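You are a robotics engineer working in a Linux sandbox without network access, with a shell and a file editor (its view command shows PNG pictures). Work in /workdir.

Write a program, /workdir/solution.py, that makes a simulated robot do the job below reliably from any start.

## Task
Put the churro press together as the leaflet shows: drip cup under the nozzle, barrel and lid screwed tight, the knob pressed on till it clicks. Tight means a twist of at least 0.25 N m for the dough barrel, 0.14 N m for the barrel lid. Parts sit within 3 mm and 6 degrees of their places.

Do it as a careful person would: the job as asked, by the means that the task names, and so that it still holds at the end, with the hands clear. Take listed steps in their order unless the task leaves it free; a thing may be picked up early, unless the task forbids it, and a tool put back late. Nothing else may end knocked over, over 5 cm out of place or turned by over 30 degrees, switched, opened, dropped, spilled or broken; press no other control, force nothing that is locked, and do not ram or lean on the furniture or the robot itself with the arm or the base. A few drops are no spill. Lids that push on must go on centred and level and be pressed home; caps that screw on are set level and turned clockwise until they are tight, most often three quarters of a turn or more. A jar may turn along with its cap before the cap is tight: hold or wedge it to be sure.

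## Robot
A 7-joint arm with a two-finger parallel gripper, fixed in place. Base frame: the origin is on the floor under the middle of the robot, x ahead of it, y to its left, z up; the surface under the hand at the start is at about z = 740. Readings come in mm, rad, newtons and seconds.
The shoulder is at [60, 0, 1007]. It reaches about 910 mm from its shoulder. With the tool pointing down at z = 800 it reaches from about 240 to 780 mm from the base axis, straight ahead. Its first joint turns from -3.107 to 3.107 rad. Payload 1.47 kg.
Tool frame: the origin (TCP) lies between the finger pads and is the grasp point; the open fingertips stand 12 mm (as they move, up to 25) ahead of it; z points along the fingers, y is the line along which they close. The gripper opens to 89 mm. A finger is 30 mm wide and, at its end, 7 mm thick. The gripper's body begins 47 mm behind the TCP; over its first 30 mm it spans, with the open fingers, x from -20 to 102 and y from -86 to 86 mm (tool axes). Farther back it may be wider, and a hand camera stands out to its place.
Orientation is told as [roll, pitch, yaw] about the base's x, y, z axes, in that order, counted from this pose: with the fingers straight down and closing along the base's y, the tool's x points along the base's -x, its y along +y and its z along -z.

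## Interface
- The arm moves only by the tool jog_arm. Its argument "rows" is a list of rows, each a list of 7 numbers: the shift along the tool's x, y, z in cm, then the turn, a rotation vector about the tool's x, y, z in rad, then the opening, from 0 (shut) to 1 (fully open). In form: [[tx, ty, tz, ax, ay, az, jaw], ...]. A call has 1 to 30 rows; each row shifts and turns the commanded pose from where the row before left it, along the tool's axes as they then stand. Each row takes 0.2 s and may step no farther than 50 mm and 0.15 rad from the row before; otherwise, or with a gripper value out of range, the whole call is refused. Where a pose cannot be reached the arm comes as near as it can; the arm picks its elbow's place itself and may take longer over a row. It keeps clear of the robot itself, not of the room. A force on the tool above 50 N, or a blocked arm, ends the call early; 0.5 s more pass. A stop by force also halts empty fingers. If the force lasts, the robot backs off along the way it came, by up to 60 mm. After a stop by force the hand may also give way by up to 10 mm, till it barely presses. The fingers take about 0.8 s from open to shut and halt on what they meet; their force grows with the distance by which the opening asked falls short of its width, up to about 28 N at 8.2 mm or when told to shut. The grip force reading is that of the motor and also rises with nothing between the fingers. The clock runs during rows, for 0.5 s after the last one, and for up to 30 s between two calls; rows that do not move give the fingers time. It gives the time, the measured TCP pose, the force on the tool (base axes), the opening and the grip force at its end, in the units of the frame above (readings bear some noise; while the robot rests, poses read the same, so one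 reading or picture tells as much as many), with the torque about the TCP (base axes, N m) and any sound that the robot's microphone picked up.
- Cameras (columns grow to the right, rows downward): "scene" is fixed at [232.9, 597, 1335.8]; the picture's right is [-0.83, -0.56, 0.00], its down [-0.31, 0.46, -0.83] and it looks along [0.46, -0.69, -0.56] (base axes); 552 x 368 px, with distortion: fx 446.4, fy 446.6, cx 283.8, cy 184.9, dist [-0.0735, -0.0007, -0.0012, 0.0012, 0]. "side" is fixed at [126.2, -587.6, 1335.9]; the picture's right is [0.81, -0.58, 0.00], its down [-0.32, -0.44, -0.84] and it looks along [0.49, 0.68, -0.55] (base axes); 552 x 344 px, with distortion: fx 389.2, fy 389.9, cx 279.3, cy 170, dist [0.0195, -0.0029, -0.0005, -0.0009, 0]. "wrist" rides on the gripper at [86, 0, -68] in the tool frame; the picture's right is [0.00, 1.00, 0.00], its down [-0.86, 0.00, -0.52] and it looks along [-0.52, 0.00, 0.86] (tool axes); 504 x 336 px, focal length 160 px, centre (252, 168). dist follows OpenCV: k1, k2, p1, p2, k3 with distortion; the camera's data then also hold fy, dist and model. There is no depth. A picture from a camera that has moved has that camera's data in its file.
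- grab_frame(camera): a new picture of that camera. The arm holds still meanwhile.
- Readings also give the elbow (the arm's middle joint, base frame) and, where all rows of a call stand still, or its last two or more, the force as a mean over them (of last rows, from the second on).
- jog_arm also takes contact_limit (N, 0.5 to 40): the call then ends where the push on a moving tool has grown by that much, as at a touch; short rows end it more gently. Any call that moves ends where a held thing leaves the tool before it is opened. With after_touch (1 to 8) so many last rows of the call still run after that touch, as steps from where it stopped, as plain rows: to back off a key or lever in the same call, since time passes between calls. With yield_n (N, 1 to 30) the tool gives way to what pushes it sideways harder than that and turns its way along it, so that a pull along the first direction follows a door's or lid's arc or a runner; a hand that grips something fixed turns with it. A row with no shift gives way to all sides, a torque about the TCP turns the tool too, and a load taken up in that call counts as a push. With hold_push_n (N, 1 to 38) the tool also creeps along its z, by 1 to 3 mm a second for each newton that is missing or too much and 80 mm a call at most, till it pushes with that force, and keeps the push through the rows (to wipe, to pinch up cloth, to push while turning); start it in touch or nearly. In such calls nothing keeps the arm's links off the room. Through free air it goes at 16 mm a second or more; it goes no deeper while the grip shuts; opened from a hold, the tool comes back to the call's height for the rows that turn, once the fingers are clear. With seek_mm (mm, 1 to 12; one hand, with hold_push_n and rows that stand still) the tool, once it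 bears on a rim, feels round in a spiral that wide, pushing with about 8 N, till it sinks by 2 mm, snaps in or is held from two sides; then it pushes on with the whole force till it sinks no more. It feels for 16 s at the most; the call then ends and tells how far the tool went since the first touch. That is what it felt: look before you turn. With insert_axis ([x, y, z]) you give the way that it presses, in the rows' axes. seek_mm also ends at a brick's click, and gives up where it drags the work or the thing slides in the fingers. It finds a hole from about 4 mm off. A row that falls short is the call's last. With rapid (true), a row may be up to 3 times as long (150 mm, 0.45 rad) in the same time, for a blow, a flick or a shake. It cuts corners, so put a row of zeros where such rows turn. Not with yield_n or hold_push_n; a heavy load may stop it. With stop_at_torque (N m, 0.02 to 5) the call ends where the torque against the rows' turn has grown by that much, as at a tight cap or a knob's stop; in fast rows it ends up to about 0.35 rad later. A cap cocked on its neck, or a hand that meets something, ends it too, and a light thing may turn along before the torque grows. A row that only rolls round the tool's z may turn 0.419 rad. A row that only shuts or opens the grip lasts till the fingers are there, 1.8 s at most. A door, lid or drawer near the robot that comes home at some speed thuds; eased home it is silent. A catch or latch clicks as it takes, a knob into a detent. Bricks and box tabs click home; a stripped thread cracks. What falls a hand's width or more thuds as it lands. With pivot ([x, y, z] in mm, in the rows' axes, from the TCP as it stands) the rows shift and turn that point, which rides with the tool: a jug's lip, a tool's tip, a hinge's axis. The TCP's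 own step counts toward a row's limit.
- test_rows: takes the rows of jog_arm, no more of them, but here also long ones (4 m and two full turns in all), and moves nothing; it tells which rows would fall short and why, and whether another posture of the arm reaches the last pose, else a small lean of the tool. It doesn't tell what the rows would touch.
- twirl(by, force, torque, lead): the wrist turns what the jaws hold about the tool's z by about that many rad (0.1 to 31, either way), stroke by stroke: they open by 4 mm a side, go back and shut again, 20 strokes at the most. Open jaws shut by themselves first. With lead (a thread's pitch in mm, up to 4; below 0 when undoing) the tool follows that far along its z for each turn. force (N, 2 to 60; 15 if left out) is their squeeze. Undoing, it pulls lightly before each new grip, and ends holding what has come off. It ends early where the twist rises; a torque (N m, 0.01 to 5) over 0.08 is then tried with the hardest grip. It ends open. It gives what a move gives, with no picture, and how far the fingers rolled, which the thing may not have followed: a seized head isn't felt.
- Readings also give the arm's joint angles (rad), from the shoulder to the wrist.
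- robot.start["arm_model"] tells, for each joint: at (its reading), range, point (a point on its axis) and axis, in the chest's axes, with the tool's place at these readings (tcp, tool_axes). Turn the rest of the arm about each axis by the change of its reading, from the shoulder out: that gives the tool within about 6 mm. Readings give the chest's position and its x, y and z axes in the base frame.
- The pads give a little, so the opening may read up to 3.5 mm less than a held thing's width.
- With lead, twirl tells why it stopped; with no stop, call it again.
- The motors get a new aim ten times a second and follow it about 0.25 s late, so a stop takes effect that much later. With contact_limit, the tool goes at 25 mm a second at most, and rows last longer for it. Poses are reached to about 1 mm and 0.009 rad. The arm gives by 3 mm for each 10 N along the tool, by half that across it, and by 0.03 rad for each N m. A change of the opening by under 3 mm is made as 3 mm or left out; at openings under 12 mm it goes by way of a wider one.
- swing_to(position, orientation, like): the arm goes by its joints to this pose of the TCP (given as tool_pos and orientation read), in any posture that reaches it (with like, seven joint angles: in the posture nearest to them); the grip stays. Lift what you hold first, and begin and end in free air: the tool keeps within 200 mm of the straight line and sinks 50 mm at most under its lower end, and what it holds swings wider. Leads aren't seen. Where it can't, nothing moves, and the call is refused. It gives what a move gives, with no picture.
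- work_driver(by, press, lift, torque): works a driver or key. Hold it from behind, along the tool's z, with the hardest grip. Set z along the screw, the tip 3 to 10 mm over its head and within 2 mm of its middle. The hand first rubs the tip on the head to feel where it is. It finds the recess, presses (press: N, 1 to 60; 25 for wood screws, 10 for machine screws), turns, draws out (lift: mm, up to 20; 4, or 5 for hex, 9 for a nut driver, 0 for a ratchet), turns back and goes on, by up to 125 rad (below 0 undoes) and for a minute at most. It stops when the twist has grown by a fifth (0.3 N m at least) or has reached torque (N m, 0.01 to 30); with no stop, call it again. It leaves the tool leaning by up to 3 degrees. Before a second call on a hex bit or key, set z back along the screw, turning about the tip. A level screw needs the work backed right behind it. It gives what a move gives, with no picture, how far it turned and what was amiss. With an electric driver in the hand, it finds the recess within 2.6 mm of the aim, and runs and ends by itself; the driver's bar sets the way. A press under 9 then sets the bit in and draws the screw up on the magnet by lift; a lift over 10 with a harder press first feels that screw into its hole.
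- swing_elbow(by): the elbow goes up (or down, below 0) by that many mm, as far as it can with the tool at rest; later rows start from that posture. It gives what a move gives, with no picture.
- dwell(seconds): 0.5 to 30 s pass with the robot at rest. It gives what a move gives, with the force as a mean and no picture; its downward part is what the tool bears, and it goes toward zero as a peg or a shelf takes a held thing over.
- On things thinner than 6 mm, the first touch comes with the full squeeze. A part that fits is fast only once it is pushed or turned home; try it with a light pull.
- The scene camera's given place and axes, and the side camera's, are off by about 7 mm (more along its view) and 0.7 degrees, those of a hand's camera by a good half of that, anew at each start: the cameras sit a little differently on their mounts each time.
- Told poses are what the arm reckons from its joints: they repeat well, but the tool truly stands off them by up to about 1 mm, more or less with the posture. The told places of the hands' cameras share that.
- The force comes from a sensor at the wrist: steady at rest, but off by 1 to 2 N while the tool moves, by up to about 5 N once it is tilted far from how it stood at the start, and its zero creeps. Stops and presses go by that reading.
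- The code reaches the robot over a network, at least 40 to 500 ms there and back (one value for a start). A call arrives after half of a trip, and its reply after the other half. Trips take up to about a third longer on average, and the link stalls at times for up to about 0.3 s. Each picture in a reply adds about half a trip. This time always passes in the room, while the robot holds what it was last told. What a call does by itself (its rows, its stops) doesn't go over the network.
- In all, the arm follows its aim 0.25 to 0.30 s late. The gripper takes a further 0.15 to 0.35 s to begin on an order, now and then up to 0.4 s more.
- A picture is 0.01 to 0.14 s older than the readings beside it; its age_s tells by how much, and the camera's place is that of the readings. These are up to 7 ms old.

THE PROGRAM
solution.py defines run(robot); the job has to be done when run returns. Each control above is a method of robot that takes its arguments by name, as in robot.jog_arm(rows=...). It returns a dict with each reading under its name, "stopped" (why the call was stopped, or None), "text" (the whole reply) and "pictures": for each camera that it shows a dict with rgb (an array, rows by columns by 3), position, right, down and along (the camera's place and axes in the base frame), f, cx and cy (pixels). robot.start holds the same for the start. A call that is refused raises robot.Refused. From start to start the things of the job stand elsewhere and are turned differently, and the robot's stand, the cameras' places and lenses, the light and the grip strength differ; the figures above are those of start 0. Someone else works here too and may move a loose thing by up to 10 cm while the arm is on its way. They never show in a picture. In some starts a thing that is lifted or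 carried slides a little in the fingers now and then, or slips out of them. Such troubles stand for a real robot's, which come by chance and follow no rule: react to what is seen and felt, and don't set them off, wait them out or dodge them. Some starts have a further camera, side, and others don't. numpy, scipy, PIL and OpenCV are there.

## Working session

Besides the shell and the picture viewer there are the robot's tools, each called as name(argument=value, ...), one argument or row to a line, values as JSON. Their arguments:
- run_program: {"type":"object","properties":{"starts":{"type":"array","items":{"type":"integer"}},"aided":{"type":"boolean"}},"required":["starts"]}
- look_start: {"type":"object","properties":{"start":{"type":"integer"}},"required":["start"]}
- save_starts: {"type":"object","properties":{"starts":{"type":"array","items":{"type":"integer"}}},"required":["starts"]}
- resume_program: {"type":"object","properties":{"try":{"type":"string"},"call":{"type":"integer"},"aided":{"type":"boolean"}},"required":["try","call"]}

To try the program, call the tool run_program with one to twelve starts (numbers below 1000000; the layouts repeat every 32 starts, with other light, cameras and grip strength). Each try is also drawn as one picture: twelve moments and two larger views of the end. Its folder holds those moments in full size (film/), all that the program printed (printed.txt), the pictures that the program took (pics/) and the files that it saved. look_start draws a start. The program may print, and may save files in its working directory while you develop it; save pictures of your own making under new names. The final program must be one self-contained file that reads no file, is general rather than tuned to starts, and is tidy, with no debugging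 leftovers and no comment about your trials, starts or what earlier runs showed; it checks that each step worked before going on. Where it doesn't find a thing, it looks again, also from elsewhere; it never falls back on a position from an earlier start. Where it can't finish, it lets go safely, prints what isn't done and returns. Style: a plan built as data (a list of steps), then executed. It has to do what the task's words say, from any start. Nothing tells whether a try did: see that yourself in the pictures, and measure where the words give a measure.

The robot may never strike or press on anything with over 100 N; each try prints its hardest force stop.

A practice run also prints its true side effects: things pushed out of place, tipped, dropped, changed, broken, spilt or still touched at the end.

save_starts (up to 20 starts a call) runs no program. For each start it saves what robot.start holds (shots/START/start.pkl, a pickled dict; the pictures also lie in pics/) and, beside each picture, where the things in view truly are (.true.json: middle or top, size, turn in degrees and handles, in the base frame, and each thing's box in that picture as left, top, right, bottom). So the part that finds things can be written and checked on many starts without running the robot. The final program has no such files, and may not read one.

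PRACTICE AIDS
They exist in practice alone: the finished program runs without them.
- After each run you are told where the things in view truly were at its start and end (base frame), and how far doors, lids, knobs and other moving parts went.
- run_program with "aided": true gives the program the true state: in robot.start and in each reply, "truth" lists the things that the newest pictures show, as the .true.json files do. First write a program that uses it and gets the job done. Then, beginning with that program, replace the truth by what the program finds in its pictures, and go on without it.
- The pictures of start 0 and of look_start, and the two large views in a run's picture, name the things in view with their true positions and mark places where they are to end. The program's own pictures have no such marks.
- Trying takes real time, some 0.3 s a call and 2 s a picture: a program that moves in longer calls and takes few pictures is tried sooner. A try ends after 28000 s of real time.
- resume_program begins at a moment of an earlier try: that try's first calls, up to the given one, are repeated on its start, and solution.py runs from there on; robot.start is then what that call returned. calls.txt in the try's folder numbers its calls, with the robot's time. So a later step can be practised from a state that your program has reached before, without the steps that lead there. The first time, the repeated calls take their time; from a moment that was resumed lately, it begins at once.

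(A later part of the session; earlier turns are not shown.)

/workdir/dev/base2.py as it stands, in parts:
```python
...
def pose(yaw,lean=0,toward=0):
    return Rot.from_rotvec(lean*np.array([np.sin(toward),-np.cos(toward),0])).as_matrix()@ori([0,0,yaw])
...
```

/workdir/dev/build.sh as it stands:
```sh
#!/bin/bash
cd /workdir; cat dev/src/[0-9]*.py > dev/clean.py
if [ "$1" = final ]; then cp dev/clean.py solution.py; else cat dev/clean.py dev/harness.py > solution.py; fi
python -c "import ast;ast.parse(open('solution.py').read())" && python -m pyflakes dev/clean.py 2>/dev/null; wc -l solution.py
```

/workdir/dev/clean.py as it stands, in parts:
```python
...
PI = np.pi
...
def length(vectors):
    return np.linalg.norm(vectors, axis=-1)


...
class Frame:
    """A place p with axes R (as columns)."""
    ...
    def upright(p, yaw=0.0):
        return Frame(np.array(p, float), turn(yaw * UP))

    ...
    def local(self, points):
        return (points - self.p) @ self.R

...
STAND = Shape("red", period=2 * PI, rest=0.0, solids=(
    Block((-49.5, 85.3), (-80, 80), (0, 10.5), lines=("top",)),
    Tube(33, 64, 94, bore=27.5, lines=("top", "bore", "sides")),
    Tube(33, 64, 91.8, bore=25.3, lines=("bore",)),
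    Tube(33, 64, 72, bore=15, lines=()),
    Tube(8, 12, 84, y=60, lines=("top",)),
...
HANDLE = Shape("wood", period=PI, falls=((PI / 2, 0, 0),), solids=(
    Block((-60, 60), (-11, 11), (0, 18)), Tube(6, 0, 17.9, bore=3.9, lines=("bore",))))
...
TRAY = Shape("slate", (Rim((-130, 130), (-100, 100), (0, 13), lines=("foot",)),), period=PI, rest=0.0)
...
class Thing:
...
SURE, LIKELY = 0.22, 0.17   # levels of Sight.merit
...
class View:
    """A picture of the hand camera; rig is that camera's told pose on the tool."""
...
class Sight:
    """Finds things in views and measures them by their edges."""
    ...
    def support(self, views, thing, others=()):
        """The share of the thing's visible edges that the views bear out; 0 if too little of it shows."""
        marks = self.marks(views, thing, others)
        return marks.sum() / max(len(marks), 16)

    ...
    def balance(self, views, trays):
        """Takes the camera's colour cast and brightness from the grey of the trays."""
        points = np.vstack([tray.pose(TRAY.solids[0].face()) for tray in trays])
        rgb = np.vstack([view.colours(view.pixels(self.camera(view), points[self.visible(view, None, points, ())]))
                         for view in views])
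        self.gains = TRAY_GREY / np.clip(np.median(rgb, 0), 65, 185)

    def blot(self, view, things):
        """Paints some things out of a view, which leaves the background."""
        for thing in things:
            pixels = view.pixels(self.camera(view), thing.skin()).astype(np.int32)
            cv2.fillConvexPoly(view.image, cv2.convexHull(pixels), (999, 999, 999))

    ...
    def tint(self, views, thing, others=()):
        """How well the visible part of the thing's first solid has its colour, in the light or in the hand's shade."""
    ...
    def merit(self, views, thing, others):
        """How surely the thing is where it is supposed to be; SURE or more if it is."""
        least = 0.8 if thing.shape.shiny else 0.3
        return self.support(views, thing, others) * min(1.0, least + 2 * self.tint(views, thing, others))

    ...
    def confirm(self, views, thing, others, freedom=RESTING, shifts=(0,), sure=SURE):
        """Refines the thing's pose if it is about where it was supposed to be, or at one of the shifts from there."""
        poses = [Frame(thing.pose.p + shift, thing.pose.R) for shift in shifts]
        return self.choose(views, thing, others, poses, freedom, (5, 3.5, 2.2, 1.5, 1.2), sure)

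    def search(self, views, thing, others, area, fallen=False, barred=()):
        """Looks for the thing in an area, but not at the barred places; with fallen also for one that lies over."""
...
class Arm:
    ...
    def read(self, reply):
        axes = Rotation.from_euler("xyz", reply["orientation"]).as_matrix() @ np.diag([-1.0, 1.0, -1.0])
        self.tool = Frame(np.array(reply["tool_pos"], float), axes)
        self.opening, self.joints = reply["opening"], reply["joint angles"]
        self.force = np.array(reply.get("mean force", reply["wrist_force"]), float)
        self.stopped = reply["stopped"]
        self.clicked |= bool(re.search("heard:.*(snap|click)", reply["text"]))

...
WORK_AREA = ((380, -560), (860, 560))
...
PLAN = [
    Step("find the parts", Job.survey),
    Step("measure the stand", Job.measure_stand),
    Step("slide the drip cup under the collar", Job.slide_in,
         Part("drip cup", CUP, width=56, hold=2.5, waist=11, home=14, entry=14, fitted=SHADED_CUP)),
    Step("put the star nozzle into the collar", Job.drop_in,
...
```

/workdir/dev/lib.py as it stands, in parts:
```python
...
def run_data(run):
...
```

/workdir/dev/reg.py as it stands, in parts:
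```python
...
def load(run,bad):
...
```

View /workdir/runs/055_start514/film.png

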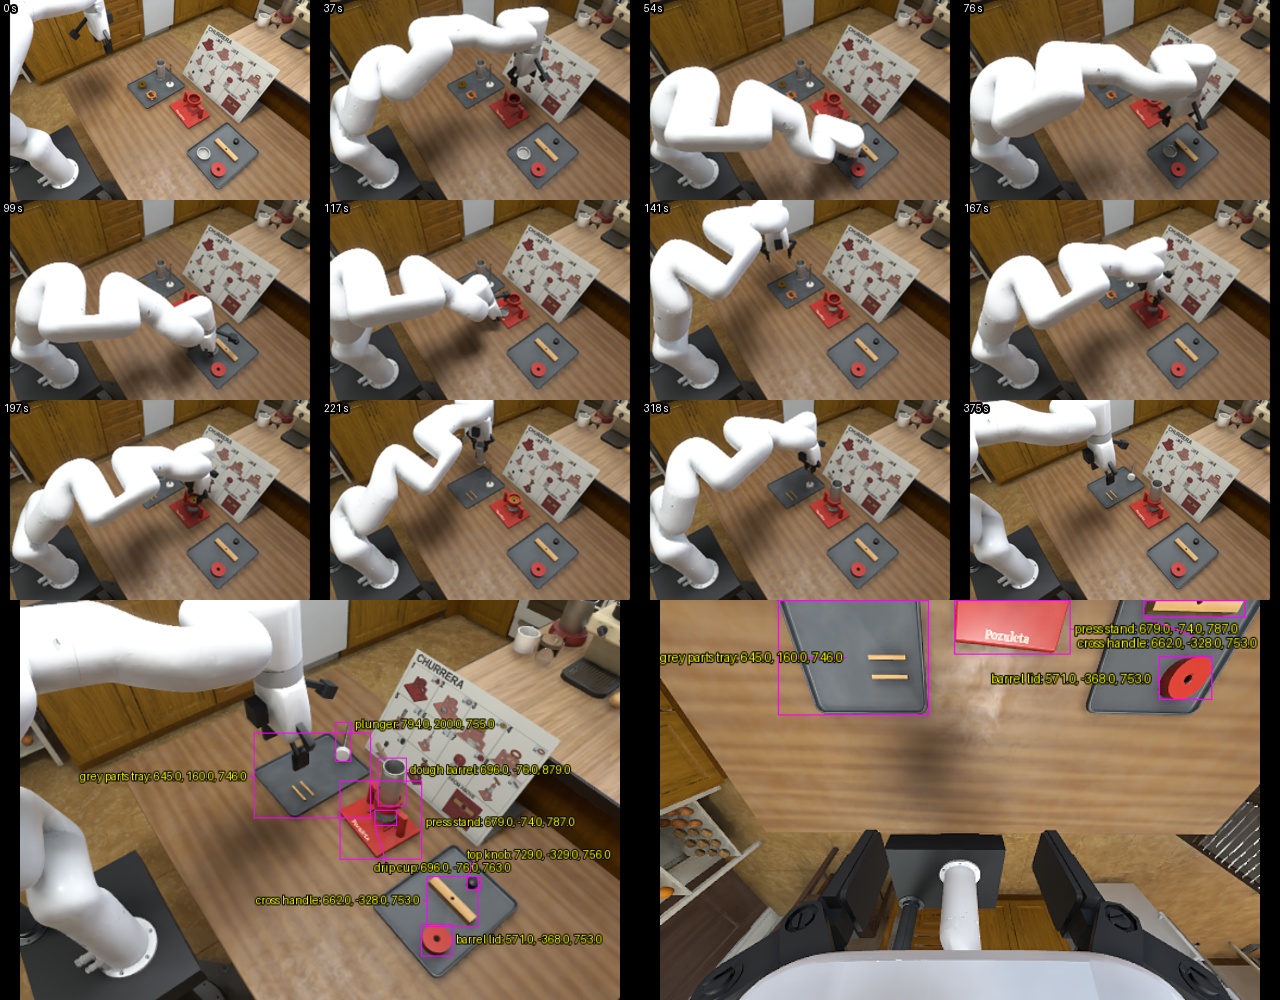

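```bash
cd /workdir; cp solution.py dev/final_054.py; dev/build.sh; cat dev/lib.py; cat dev/sub.py
```

```text
1964 solution.py
import glob,pickle,time,json,sys,os
for f in sorted(glob.glob('/workdir/dev/src/[0-9]*.py')): exec(compile(open(f).read(),f,'exec'))
np.set_printoptions(suppress=True,precision=2,linewidth=170)
SH={'press stand':STAND,'drip cup':CUP,'star nozzle':NOZZLE,'sealing ring':RING,'plunger':PLUNGER,'cross handle':HANDLE,'dough barrel':BARREL,'barrel lid':LID,'top knob':KNOB}
def toolof(st): return Frame(np.array(st['tool_pos'],float),Rotation.from_euler('xyz',st['orientation']).as_matrix()@np.diag([-1.,1,-1]))
def views_of(run):
    S=[s for s in pickle.load(open(f'/workdir/runs/{run}/shots.pkl','rb')) if 'wrist' in s['pictures']]
    V=[]; st=pickle.load(open(f'/workdir/shots/{run.split("start")[1]}/start.pkl','rb')); rig=toolof(st).inverse()@camera_frame(st['pictures']['wrist'])
    for s in S:
        v=View(s['pictures']['wrist'],rig,s['state']['opening']); v.raw=s['pictures']['wrist']['rgb']; v.truth=s.get('truth'); V.append(v)
    return V
def true_things(truth):
    out={}
    for t in truth:
        if t['name'] not in SH: continue
        sh=SH[t['name']]; c=np.array(t['centre'],float); yaw=np.radians(t['yaw']); c[2]=t['foot_top_z'][0]
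        if sh is STAND: yaw-=PI/2; c-=18*heading(yaw)
        out[t['name']]=Thing(t['name'],sh,Frame.upright(c,yaw))
    return out
def overlay(sight,v,things,box=None,sc=3,others=None):
    im=cv2.resize(v.raw[...,::-1],None,fx=sc,fy=sc,interpolation=cv2.INTER_CUBIC)
    for t in things:
        pts,n,found,trust,off=sight.match(v,t,others or things,1.2)
        for q,w,o in zip((v.pixels(sight.camera(v),t.pose(pts))+.5)*sc-.5,trust,off):
            cv2.circle(im,(int(q[0]*16),int(q[1]*16)),16,(0,255,0) if w>.5 and abs(o)<.6 else (255,0,255),-1,cv2.LINE_AA,4)
    if box: im=im[int(box[1]*sc):int(box[3]*sc),int(box[0]*sc):int(box[2]*sc)]
    return im
def tile(ims,nc,path='/workdir/dev/a.png'):
    ims=list(ims)
    while len(ims)%nc: ims.append(ims[0]*0)
    cv2.imwrite(path,np.vstack([np.hstack(ims[i:i+nc]) for i in range(0,len(ims),nc)]))
def mvec(m): return np.r_[m.p,Rotation.from_matrix(m.R).as_rotvec()*100]
STARTS=(0,1,2,3,5,6,7,9,14,17,20,21)
def sight_of(s):
    S=Sight(); S.mount=Frame.upright((0,0,0)).nudged(np.array(json.load(open('/workdir/dev/cal.json'))[str(s)])); return S
NAMES={**SH,'stand':STAND}
def dec(e):
    if isinstance(e,str): return globals()[e]
    def so(x): return Mapped(so(x[0]),x[1],x[2]) if len(x)==3 else globals()[x[0]].solids[x[1]]
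    return replace(globals()[e[0]],solids=tuple(so(x) for x in e[1]),shiny=e[2])
def run_data(run):
    d=f'/workdir/runs/{run}/'; st=pickle.load(open(d+'start.pkl','rb')); rig='wrist' in st.get('pictures',{}) and toolof(st).inverse()@camera_frame(st['pictures']['wrist'])
    V=[]
    for s in pickle.load(open(d+'shots.pkl','rb')):
        if 'wrist' not in s['pictures']: V.append(None); continue
        v=View(s['pictures']['wrist'],Frame(*s['rig']) if s.get('rig') else rig,s['state']['opening']); v.raw=s['pictures']['wrist']['rgb']; v.truth=s.get('truth'); v.call=s['call']; V.append(v)
    F=[]
    for kind,k,n,name,ok,m,poses,before in pickle.load(open(d+'fits.pkl','rb')):
        S=Sight(); S.mount=Frame.upright((0,0,0)).nudged(m); T={a:Thing(a,dec(b[2]) if len(b)>2 else NAMES[a],Frame(*b[:2])) for a,b in poses.items()}
        F.append(dict(kind=kind,k=k,views=V[k-n+1:k+1],name=name,ok=ok,S=S,T=T,before=before and Frame(*before)))
    return V,F
def show_fit(f,box=(122,20,382,250),sc=2.5,refit=False):
    t=f['T'][f['name']]
    if refit: f['S'].fit(f['views'],{t:RESTING},f['T'].values(),reaches=(5,3.5,2.2,1.5,1.2))
    im=overlay(f['S'],f['views'][-1],[t],box,sc,list(f['T'].values())); cv2.putText(im,f"{f['k']} {f['name']}",(3,14),0,.5,(255,0,255),1); return im
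def sub(f,a,b):
    f='/workdir/dev/src/'+{'g':'1_geometry','s':'2_shapes','v':'3_vision','a':'4_arm','j':'5_job'}[f]+'.py'
    s=open(f).read(); assert s.count(a)==1,(f,s.count(a),a); open(f,'w').write(s.replace(a,b))
def cut(f,a,b,new):
    p='/workdir/dev/src/'+{'g':'1_geometry','s':'2_shapes','v':'3_vision','a':'4_arm','j':'5_job'}[f]+'.py'
    s=open(p).read(); i=s.index(a); j=s.index(b,i) if b else len(s); open(p,'w').write(s[:i]+new+s[j:])
```

run_program(
  starts=[514,512,517],
  aided=true,
)

```text
start 514: the program ran to its end; ended at 517 s after 248 calls; force stops 0; side effects: none; picture: runs/056_start514/film.png
truly, at the start (base frame, mm): press stand middle [679.0, -74.0, 787.0], turned -95.0 degrees; drip cup middle [572.0, -281.0, 753.0], turned -91.0 degrees; star nozzle middle [585.0, 205.0, 753.0], turned -90.0 degrees; sealing ring middle [585.0, 118.0, 755.0], turned -90.0 degrees; plunger middle [705.0, 115.0, 827.0], turned -90.0 degrees; cross handle middle [662.0, -328.0, 753.0], turned -91.0 degrees; dough barrel middle [705.0, 200.0, 799.0], turned -90.0 degrees; barrel lid middle [571.0, -368.0, 753.0], turned -91.0 degrees; top knob middle [729.0, -329.0, 756.0], turned -91.0 degrees; grey parts tray middle [645.0, 160.0, 746.0], turned -90.0 degrees
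truly, at the end (base frame, mm): press stand middle [679.0, -74.0, 787.0], turned -95.0 degrees; drip cup middle [696.0, -76.0, 763.0], turned -39.0 degrees; star nozzle middle [697.0, -75.0, 809.0], turned 169.0 degrees; sealing ring middle [696.0, -75.0, 821.0], turned 177.0 degrees; plunger middle [697.0, -76.0, 907.0], turned -107.0 degrees; cross handle middle [697.0, -75.0, 973.0], turned -94.0 degrees; dough barrel middle [696.0, -76.0, 879.0], turned -134.0 degrees; barrel lid middle [696.0, -76.0, 933.0], turned -56.0 degrees; top knob middle [697.0, -76.0, 994.0], turned -85.0 degrees; grey parts tray middle [645.0, 160.0, 746.0], turned -90.0 degrees
calls 248 pics 57 cpu 51

start 512: the program ran to its end; ended at 590 s after 263 calls; force stops 0; side effects: none; picture: runs/056_start512/film.png
truly, at the start (base frame, mm): press stand middle [635.0, -30.0, 787.0], turned -90.0 degrees; drip cup middle [570.0, -225.0, 753.0], turned -90.0 degrees; star nozzle middle [585.0, 255.0, 753.0], turned -90.0 degrees; sealing ring middle [585.0, 168.0, 755.0], turned -90.0 degrees; plunger middle [705.0, 165.0, 827.0], turned -90.0 degrees; cross handle middle [660.0, -270.0, 753.0], turned -90.0 degrees; dough barrel middle [705.0, 250.0, 799.0], turned -90.0 degrees; barrel lid middle [570.0, -312.0, 753.0], turned -90.0 degrees; top knob middle [727.0, -270.0, 756.0], turned -90.0 degrees; grey parts tray middle [645.0, 210.0, 746.0], turned -90.0 degrees
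truly, at the end (base frame, mm): press stand middle [635.0, -30.0, 787.0], turned -90.0 degrees; drip cup middle [653.0, -30.0, 763.0], turned -140.0 degrees; star nozzle middle [653.0, -31.0, 809.0], turned -152.0 degrees; sealing ring middle [654.0, -30.0, 821.0], turned 177.0 degrees; plunger middle [653.0, -31.0, 907.0], turned -107.0 degrees; cross handle middle [653.0, -30.0, 973.0], turned -90.0 degrees; dough barrel middle [653.0, -30.0, 879.0], turned -134.0 degrees; barrel lid middle [653.0, -30.0, 933.0], turned -47.0 degrees; top knob middle [653.0, -31.0, 994.0], turned -94.0 degrees; grey parts tray middle [645.0, 210.0, 746.0], turned -90.0 degrees; grey spares tray middle [645.0, -270.0, 746.0], turned -90.0 degrees
calls 263 pics 65 cpu 66

start 517: the program ran to its end; ended at 553 s after 241 calls; force stops 0; side effects: none; picture: runs/056_start517/film.png
truly, at the start (base frame, mm): press stand middle [636.0, 70.0, 787.0], turned -90.0 degrees; drip cup middle [570.0, -125.0, 753.0], turned -90.0 degrees; star nozzle middle [565.0, 349.0, 753.0], turned -84.0 degrees; sealing ring middle [574.0, 262.0, 755.0], turned -84.0 degrees; plunger middle [694.0, 272.0, 827.0], turned -84.0 degrees; cross handle middle [660.0, -170.0, 753.0], turned -90.0 degrees; dough barrel middle [685.0, 356.0, 799.0], turned -84.0 degrees; barrel lid middle [570.0, -212.0, 753.0], turned -90.0 degrees; top knob middle [727.0, -170.0, 756.0], turned -90.0 degrees; grey spares tray middle [645.0, -170.0, 746.0], turned -90.0 degrees
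truly, at the end (base frame, mm): press stand middle [635.0, 70.0, 787.0], turned -90.0 degrees; drip cup middle [653.0, 69.0, 763.0], turned -123.0 degrees; star nozzle middle [653.0, 70.0, 809.0], turned -162.0 degrees; sealing ring middle [653.0, 70.0, 821.0], turned -173.0 degrees; plunger middle [653.0, 70.0, 907.0], turned -100.0 degrees; cross handle middle [654.0, 70.0, 973.0], turned 90.0 degrees; dough barrel middle [653.0, 70.0, 879.0], turned -150.0 degrees; barrel lid middle [653.0, 70.0, 933.0], turned -80.0 degrees; top knob middle [653.0, 70.0, 994.0], turned -80.0 degrees; grey spares tray middle [645.0, -170.0, 746.0], turned -90.0 degrees
calls 241 pics 57 cpu 49
```

```bash
cd /workdir; ls runs/055_start514/pics | tr '\n' ' ' | cut -c1-1500; echo; sed -n '135,179p' runs/055_start514/calls.txt | tr '\n' ';'; echo; cat runs/055_start514/pics/$(ls runs/055_start514/pics | grep json | tail -1); echo; ls runs/055_start512/pics | grep png | wc -l;  ls runs/055_start517/pics | grep png | wc -l
```

```text
000_scene.json 000_scene.png 000_side.json 000_side.png 000_wrist.json 000_wrist.png 004_wrist.json 004_wrist.png 006_wrist.json 006_wrist.png 008_wrist.json 008_wrist.png 013_wrist.json 013_wrist.png 016_wrist.json 016_wrist.png 018_wrist.json 018_wrist.png 023_wrist.json 023_wrist.png 026_wrist.json 026_wrist.png 029_wrist.json 029_wrist.png 032_wrist.json 032_wrist.png 034_wrist.json 034_wrist.png 036_wrist.json 036_wrist.png 040_wrist.json 040_wrist.png 042_wrist.json 042_wrist.png 045_wrist.json 045_wrist.png 048_wrist.json 048_wrist.png 053_wrist.json 053_wrist.png 055_wrist.json 055_wrist.png 060_wrist.json 060_wrist.png 079_wrist.json 079_wrist.png 081_wrist.json 081_wrist.png 086_wrist.json 086_wrist.png 088_wrist.json 088_wrist.png 093_wrist.json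 093_wrist.png 098_wrist.json 098_wrist.png 100_wrist.json 100_wrist.png 107_wrist.json 107_wrist.png 111_wrist.json 111_wrist.png 114_wrist.json 114_wrist.png 120_wrist.json 120_wrist.png 125_wrist.json 125_wrist.png 127_wrist.json 127_wrist.png 134_wrist.json 134_wrist.png 138_wrist.json 138_wrist.png 141_wrist.json 141_wrist.png 147_wrist.json 147_wrist.png 153_wrist.json 153_wrist.png 155_wrist.json 155_wrist.png 160_wrist.json 160_wrist.png 168_wrist.json 168_wrist.png 171_wrist.json 171_wrist.png 173_wrist.json 173_wrist.png 179_wrist.json 179_wrist.png 181_wrist.json 181_wrist.png 185_wrist.json 185_wrist.png 187_wrist.json 187_wrist.png 189_wrist.json 189_wrist.png 193_wrist.json 193_wrist.png 195_wrist.json 195_wris

135 236.1 s jog_arm;136 237.2 s jog_arm;137 238.2 s jog_arm;138 301.3 s twirl;139 303.7 s jog_arm;140 306.1 s jog_arm;141 306.2 s grab_frame;142 309.2 s jog_arm;143 310.8 s jog_arm;144 310.9 s grab_frame;145 313.0 s jog_arm;146 313.2 s grab_frame;147 314.4 s jog_arm;148 318.2 s jog_arm;149 319.5 s jog_arm;150 321.0 s jog_arm;151 321.1 s grab_frame;152 323.0 s jog_arm;153 323.1 s grab_frame;154 324.8 s jog_arm;155 326.3 s jog_arm;156 328.0 s jog_arm;157 328.1 s grab_frame;158 330.1 s jog_arm;159 330.2 s grab_frame;160 332.4 s jog_arm;161 332.5 s grab_frame;162 340.4 s jog_arm;163 341.6 s jog_arm;164 341.8 s grab_frame;165 345.0 s jog_arm;166 345.1 s grab_frame;167 348.3 s jog_arm;168 348.4 s grab_frame;169 353.6 s jog_arm;170 353.7 s grab_frame;171 356.9 s jog_arm;172 358.3 s jog_arm;173 360.8 s jog_arm;174 362.3 s jog_arm;175 365.3 s jog_arm;176 366.8 s jog_arm;177 369.7 s jog_arm;178 371.2 s jog_arm;179 374.5 s jog_arm;
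{"position": [815.5, 231.8, 1024.8], "right": [0.6964, -0.7176, -0.0039], "down": [-0.6646, -0.6471, 0.3736], "along": [-0.2707, -0.2577, -0.9275], "f": 160.0, "cx": 252.0, "cy": 168.0, "age_s": 0.028}
104
83
```

```bash
cd /workdir; cat > dev/mp.py <<'EOF'
# usage: mp.py RUN first last [cols] [scale] -> montage of the program's pictures (by index)
import sys,glob,cv2,json,numpy as np
d=sys.argv[1]; fs=sorted(glob.glob(f'/workdir/runs/{d}/pics/*wrist.png'))[1:]
idx=eval(sys.argv[2]); nc=int(sys.argv[3]); sc=float(sys.argv[4]) if len(sys.argv)>4 else 1
calls=[l.split() for l in open(f'/workdir/runs/{d}/calls.txt') if 'grab' in l]
ims=[]
for k in idx:
    im=cv2.imread(fs[k])[:250]; im=cv2.resize(im,None,fx=sc,fy=sc,interpolation=cv2.INTER_AREA if sc<1 else cv2.INTER_CUBIC)
    j=json.load(open(fs[k][:-3]+'json')); cv2.putText(im,f"{k} c{calls[k][0]} {calls[k][1]}s {[round(x) for x in j['position']]}",(3,14),0,.45,(255,0,255),1); ims.append(im)
while len(ims)%nc: ims.append(ims[0]*0)
cv2.imwrite(sys.argv[5] if len(sys.argv)>5 else '/workdir/dev/a.png',np.vstack([np.hstack(ims[i:i+nc]) for i in range(0,len(ims),nc)]))
print(len(fs),len(calls))
EOF
python dev/mp.py 055_start514 'range(-12,0)' 3 1
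```

```text
51 51
```

View /workdir/dev/a.png

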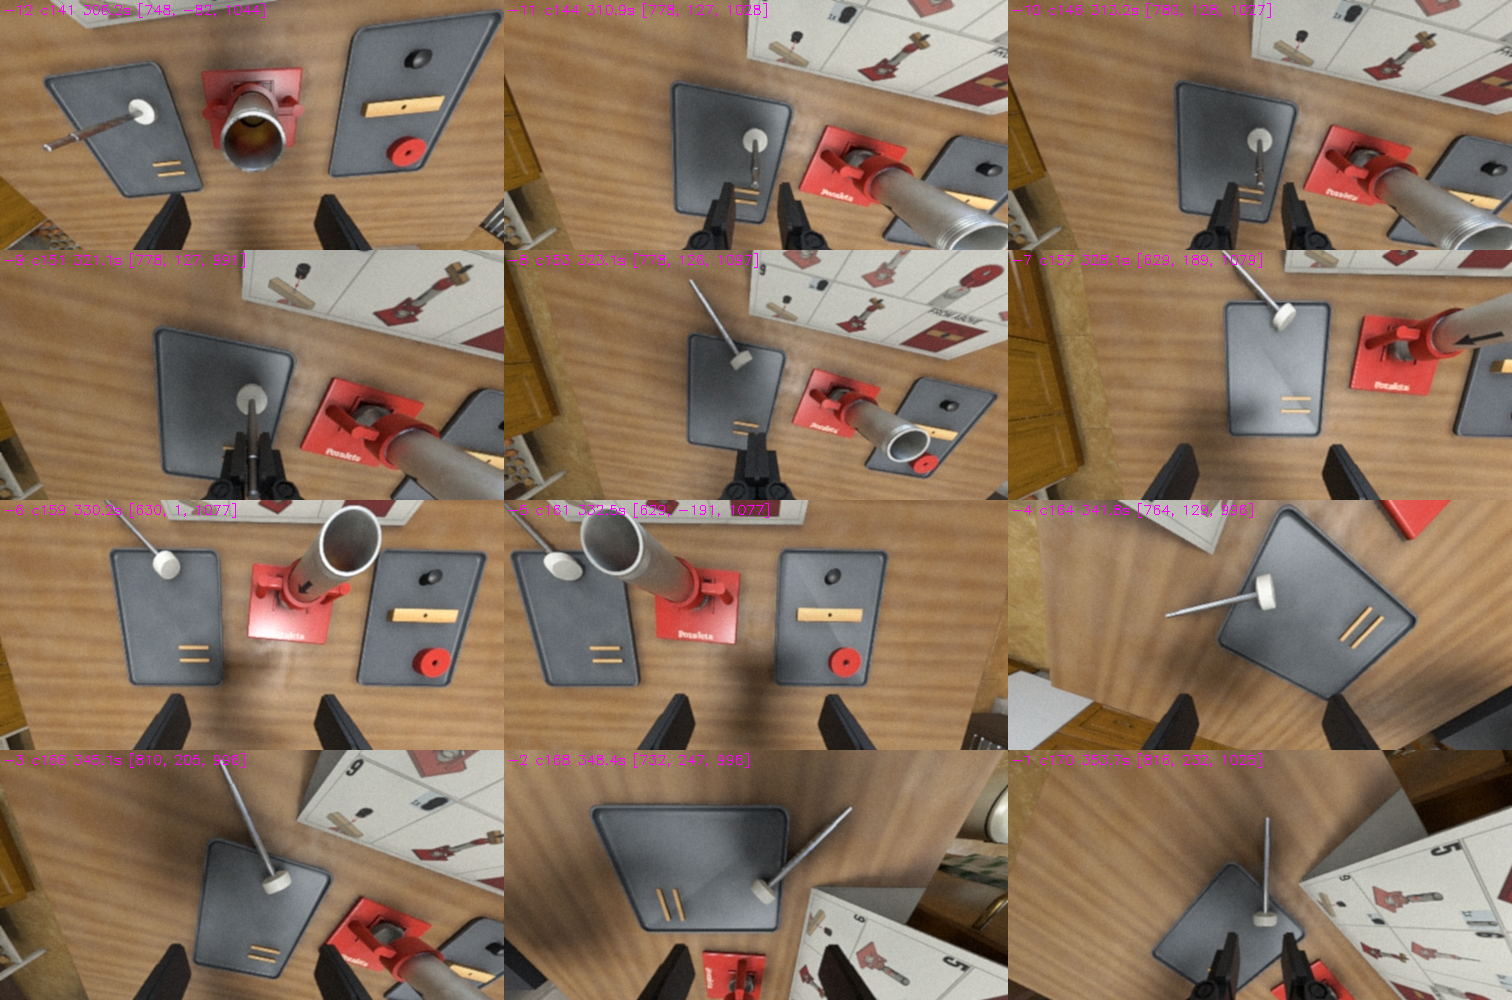

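```bash
cd /workdir; grep -n twirl runs/055_start512/calls.txt; python dev/mp.py 055_start512 'range(36,60)' 4 0.8
```

```text
128:128 287.1 s twirl
231:231 564.8 s twirl
101 101
```

View /workdir/dev/a.png

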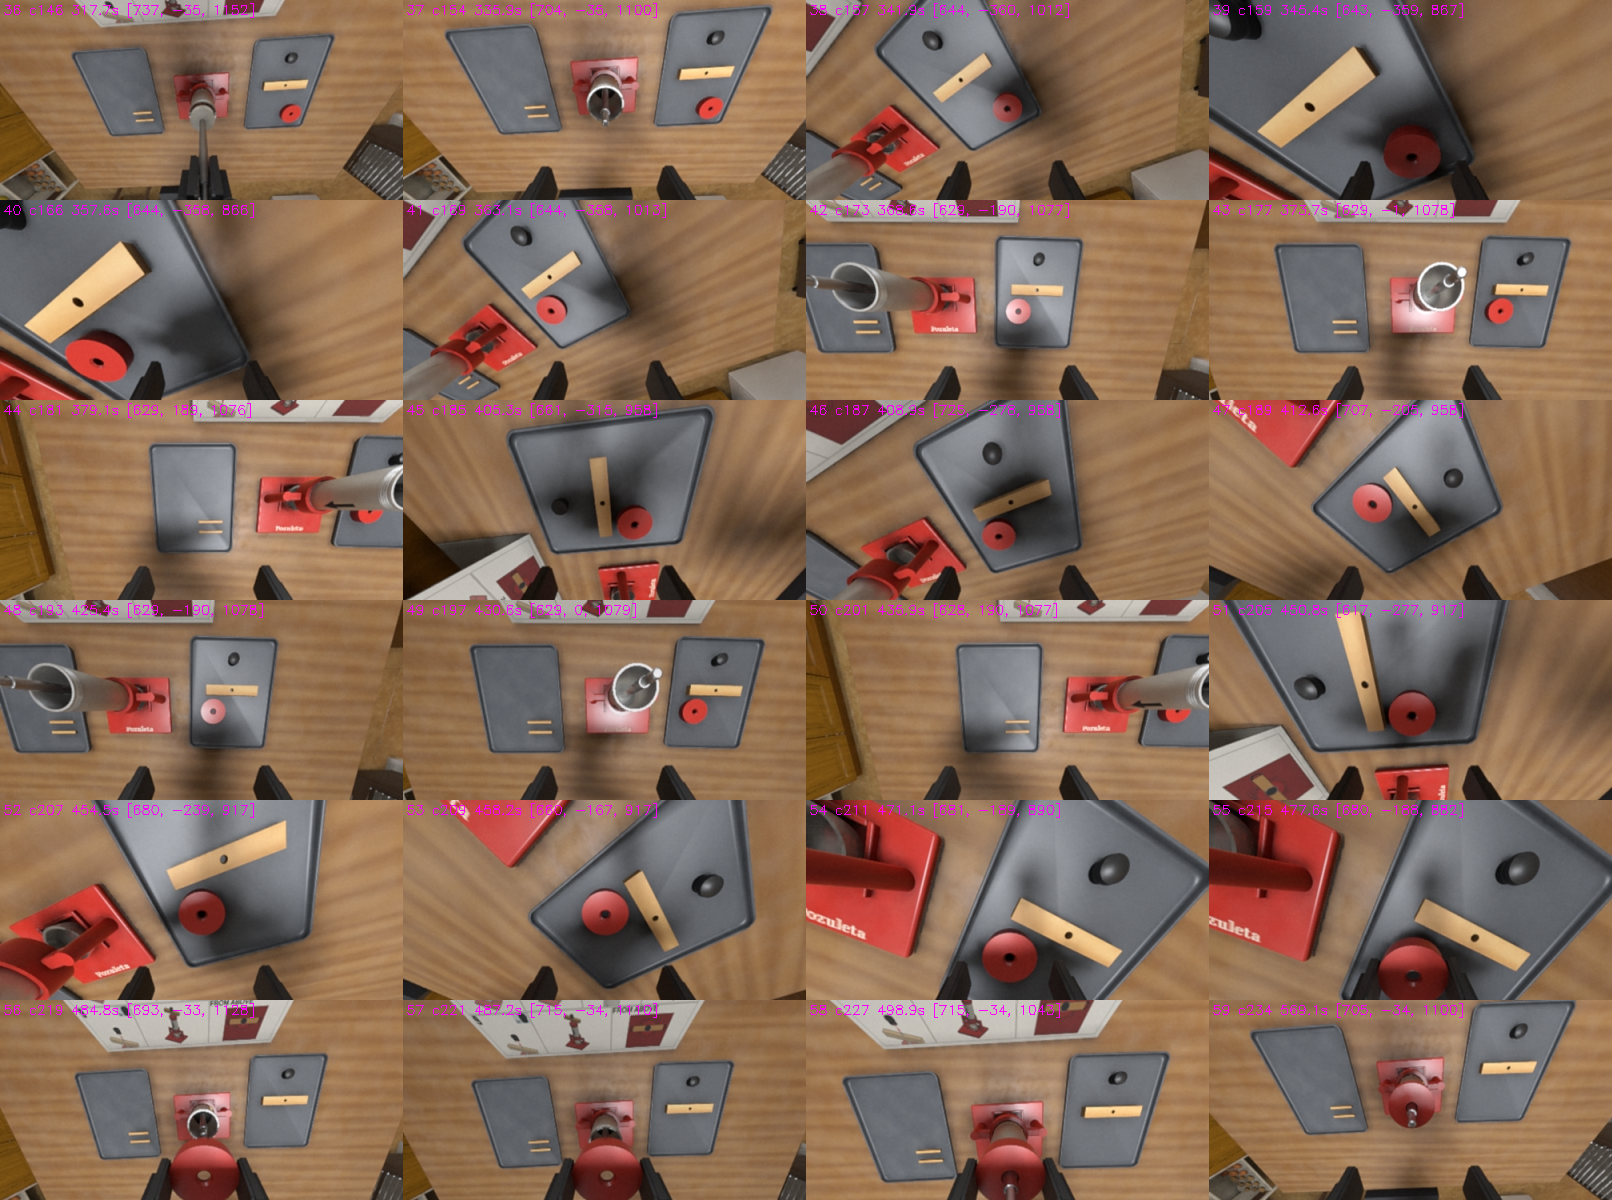

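```bash
cd /workdir; python dev/mp.py 055_start512 'range(60,92)' 4 0.72
```

```text
101 101
```

View /workdir/dev/a.png

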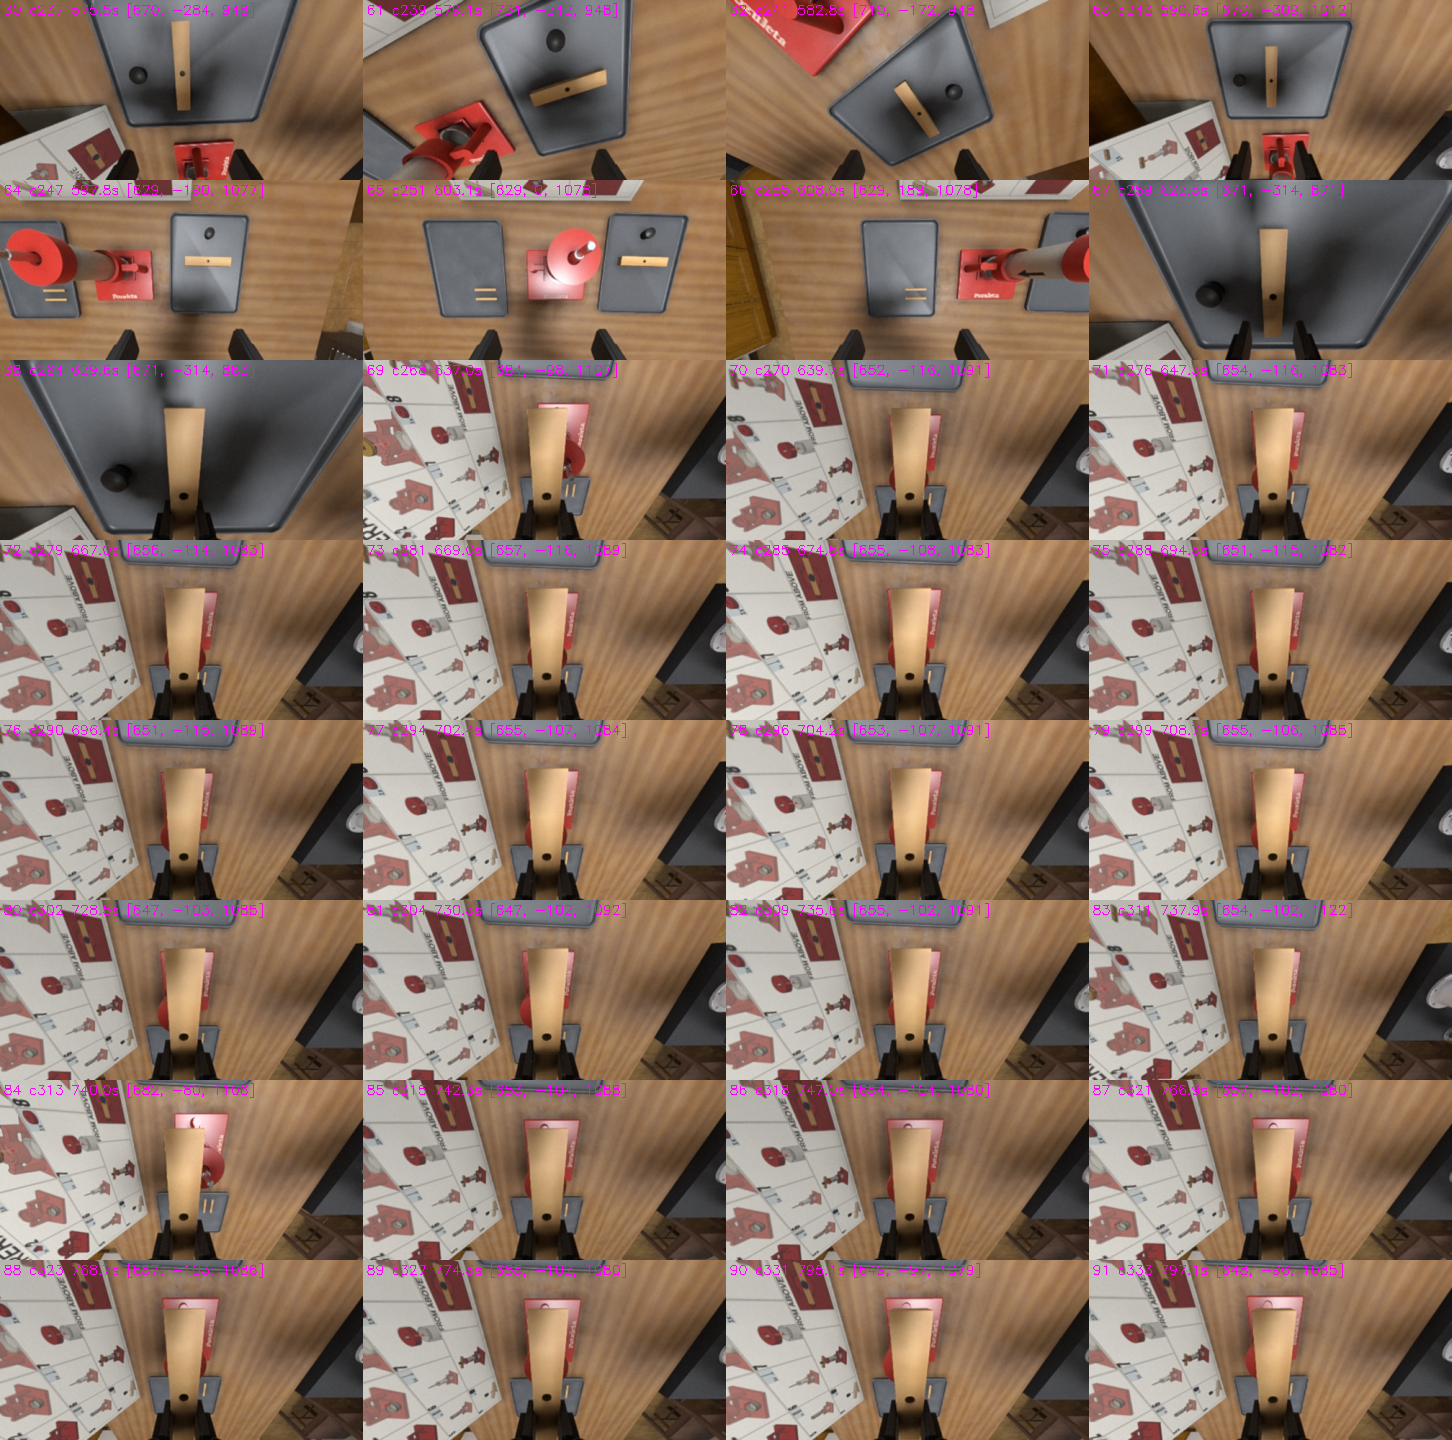

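```bash
cd /workdir; cat > dev/r512.py <<'EOF'
exec(open('/workdir/dev/lib.py').read())
def raw_views(run,ref,opening):
    st=pickle.load(open(f'/workdir/runs/{ref}/states.pkl','rb')); last=st[max(st)]; rig=Frame(*last['rig'])
    V=[]
    for f in sorted(glob.glob(f'/workdir/runs/{run}/pics/*wrist.png'))[1:]:
        p=json.load(open(f[:-3]+'json')); p['rgb']=cv2.imread(f)[...,::-1].copy(); v=View(p,rig,opening); v.raw=p['rgb']; v.pic=p; V.append(v)
    S=Sight(); S.mount=Frame(*last['mount']); return V,S,rig,st
if __name__=='__main__':
    V,S,rig,st=raw_views('055_start512','056_start512',88.7)
    for k in range(60,101): print(k,V[k].tool.p,round(np.degrees(np.arctan2(V[k].tool.R[0,1],-V[k].tool.R[1,1])),1),round(np.degrees(np.arcsin(V[k].tool.R[2,0])),1))
    h=Thing('h',HANDLE,Frame.upright((672,-258,744),-PI/2)); 
    print(S.confirm(V[60:63],h,[]),h.pose.p,np.degrees(h.pose.yaw),S.merit(V[60:63],h,[]))
    print(S.confirm([View(V[67].pic,rig,44)],h,[]),h.pose.p,np.degrees(h.pose.yaw))
    V2,F=run_data('056_start512')
    for f in F:
        if f['name']=='cross handle': t=f['T'][f['name']]; print(f['k'],f['kind'],f['views'][-1].tool.p,t.pose.p,f['views'][-1].tool.local(t.pose.p))
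EOF
python dev/r512.py
```

```text
60 [ 676.81 -197.84  880.14] -94.2 0.2
61 [ 649.41 -212.54  880.08] -19.9 0.0
62 [ 659.47 -241.86  880.64] 54.5 0.1
63 [ 673.08 -221.99  944.46] -91.6 -0.0
64 [ 569.78 -190.06  984.32] -0.1 19.4
65 [570.25   0.07 985.14] 0.2 19.4
66 [569.84 189.42 985.41] -0.0 19.4
67 [ 673.67 -227.78  802.8 ] -91.6 0.2
68 [ 673.14 -227.95  795.18] -91.6 0.3
69 [ 683.57  -10.   1041.55] -89.6 -1.3
70 [ 653.29  -29.45 1023.34] -90.1 -0.3
71 [ 654.06  -27.32 1016.96] -89.6 -1.4
72 [ 656.45  -26.5  1016.74] -89.7 -1.0
73 [ 656.25  -28.   1023.26] -89.7 -1.0
74 [ 654.2   -20.71 1017.04] -89.7 -1.0
75 [ 650.85  -26.9  1016.76] -89.7 -1.3
76 [ 650.55  -27.21 1023.  ] -89.7 -0.9
77 [ 654.17  -20.02 1016.65] -89.8 -0.2
78 [ 653.41  -20.05 1023.74] -89.8 -0.3
79 [ 653.61  -19.9  1016.39] -89.3 0.7
80 [ 647.5   -17.48 1016.18] -89.7 0.7
81 [ 646.44  -16.61 1022.94] -89.7 0.8
82 [ 654.22  -15.91 1022.54] -89.7 0.8
83 [ 653.83  -15.99 1052.77] -89.7 0.7
84 [ 682.87    8.13 1040.9 ] -89.8 -1.6
85 [ 652.99  -13.69 1025.75] -89.8 -3.5
86 [ 653.82  -12.89 1017.46] -89.8 -3.5
87 [ 657.13  -11.06 1017.16] -89.7 -3.5
88 [ 656.74  -12.39 1024.29] -89.7 -3.8
89 [ 654.27  -11.43 1017.1 ] -89.8 -3.3
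90 [ 649.32   -6.99 1015.37] -90.0 -2.7
91 [ 648.28   -5.69 1022.72] -90.0 -3.3
92 [ 618.15  -29.1  1032.25] -2.9 -0.2
93 [ 729.58 -232.19  836.46] -95.7 -0.0
94 [ 714.8  -251.39  839.2 ] -20.9 -0.1
95 [ 712.2  -276.49  837.88] 53.4 0.0
96 [ 735.54 -259.43  809.33] -9.5 6.6
97 [ 736.29 -260.31  799.17] -9.5 6.6
98 [ 628.26  -30.04 1045.12] -3.2 7.5
99 [ 650.25  -30.23 1027.41] -3.3 7.8
100 [ 617.78  -29.58 1047.86] -3.1 -0.3
True [ 671.88 -258.34  744.56] -91.66092304320841 0.7618877829588284
True [ 671.94 -258.19  743.91] -91.63574296593467
2 search [569.73 189.59 986.02] [ 660.69 -270.59  744.45] [  5.86 461.28 256.09]
6 confirm [ 564.64 -228.13  946.15] [ 660.09 -271.19  744.  ] [ -4.6   88.31 209.78]
8 confirm [ 563.35 -229.47  944.86] [ 659.63 -271.51  743.67] [ -5.58  87.29 209.43]
46 confirm [ 568.72 -312.89  945.5 ] [ 659.6  -270.09  743.67] [ 55.13 -84.41 201.64]
53 confirm [ 659.96 -270.85  945.64] [ 660.08 -269.9   743.88] [ -1.36  -0.19 201.76]
54 confirm [ 660.63 -270.11  800.38] [ 660.36 -270.38  744.53] [ 0.19  0.23 55.85]
55 confirm [ 659.96 -270.23  796.24] [ 659.82 -270.49  768.57] [ 0.21  0.13 27.67]
56 confirm [ 684.55   -8.81 1042.69] [ 684.38   -9.26 1014.88] [ 0.12  0.14 27.81]
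57 confirm [ 652.79  -30.44 1025.17] [652.83 -30.75 997.36] [ 0.17  0.1  27.81]
58 confirm [ 617.25  -28.88 1032.4 ] [653.1  -30.26 963.99] [35.7  -0.45 68.5 ]
```

```bash
cd /workdir; cat > dev/r512b.py <<'EOF'
__name__='x'
exec(open('/workdir/dev/r512.py').read())
V,S,rig,st=raw_views('055_start512','056_start512',88.7)
s0=st[min(k for k in st if st[k]['measured'])]; F=lambda e:None if e is None else Frame(*e)
PARTS={s.part.name:s.part for s in PLAN if s.part}
T={n:Thing(n,PARTS[n].shape if n in PARTS else STAND,F(e)) for n,e in s0['things'].items()}
trays=[Thing('tray',TRAY,F(e)) for e in s0['trays']]
bg=V[:3]; S.balance(bg,trays)
for v in bg: S.blot(v,[t for n,t in T.items() if n!='stand'])
sl=st[min(k for k in st if 'plunger' in st[k]['mounted'])]
for n in sl['mounted']: T[n].pose=F(sl['things'][n]); T[n].shape=PARTS[n].fitted or PARTS[n].shape
me=Sight.merit
def merit(s,v,t,o):
    x=me(s,v,t,o); print('   ',t.name,t.middle,round(np.degrees(t.pose.tilt)),f"{s.support(v,t,o):.2f} {s.tint(v,t,o):.2f} {x:.2f}") if x>.1 else 0; return x
Sight.merit=merit
known=lambda:[t for t in T.values() if t.pose is not None]
for n in ('barrel lid','cross handle','top knob'): print(n,S.confirm([V[41]],T[n],known(),sure=LIKELY),T[n].middle)
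for vs in (V[42:45],):
    for v in vs: v.earlier=next((f for f in bg if length(f.told.p-v.told.p)<6),None)
    lost=[T[n] for n in eval(sys.argv[1])]
    for t in lost: t.pose=None
    for t in lost: print(t.name,S.search(vs,t,known(),WORK_AREA,True,[]),t.pose and t.middle)
EOF
python dev/r512b.py "['barrel lid']"; python dev/r512b.py "['barrel lid','cross handle']" | tail -n +7
```

```text
barrel lid False [ 569.41 -312.28  753.96]
cross handle False [ 659.78 -270.26  753.31]
top knob False [ 726.4  -269.98  756.8 ]
    barrel lid [ 622.85 -215.66  755.2 ] 1 0.69 0.58 0.69
    barrel lid [ 622.75 -216.13  755.47] 176 0.47 0.55 0.47
barrel lid True [ 622.85 -215.66  755.2 ]
    barrel lid [ 668.16 -281.97  774.41] 84 0.66 0.21 0.47
    barrel lid [ 669.88 -227.13  771.72] 84 0.74 0.29 0.64
    barrel lid [ 669.09 -250.03  775.58] 84 0.72 0.35 0.72
    barrel lid [ 650.97 -220.51  769.64] 96 0.50 0.28 0.43
barrel lid True [ 669.09 -250.03  775.58]
    cross handle [ 673.85 -221.47  749.16] 7 0.33 0.29 0.30
    cross handle [ 670.55 -314.01  754.51] 5 0.25 0.31 0.23
    cross handle [ 580.89 -355.81  759.33] 25 0.35 0.17 0.22
    cross handle [ 629.09 -357.52  758.86] 25 0.39 0.14 0.23
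    cross handle [ 671.52 -222.36  754.94] 95 0.38 0.20 0.27
    cross handle [ 668.52 -315.99  756.3 ] 87 0.16 0.27 0.13
    cross handle [ 593.94 -356.16  754.78] 113 0.48 0.03 0.17
cross handle True [ 673.85 -221.47  749.16]
```

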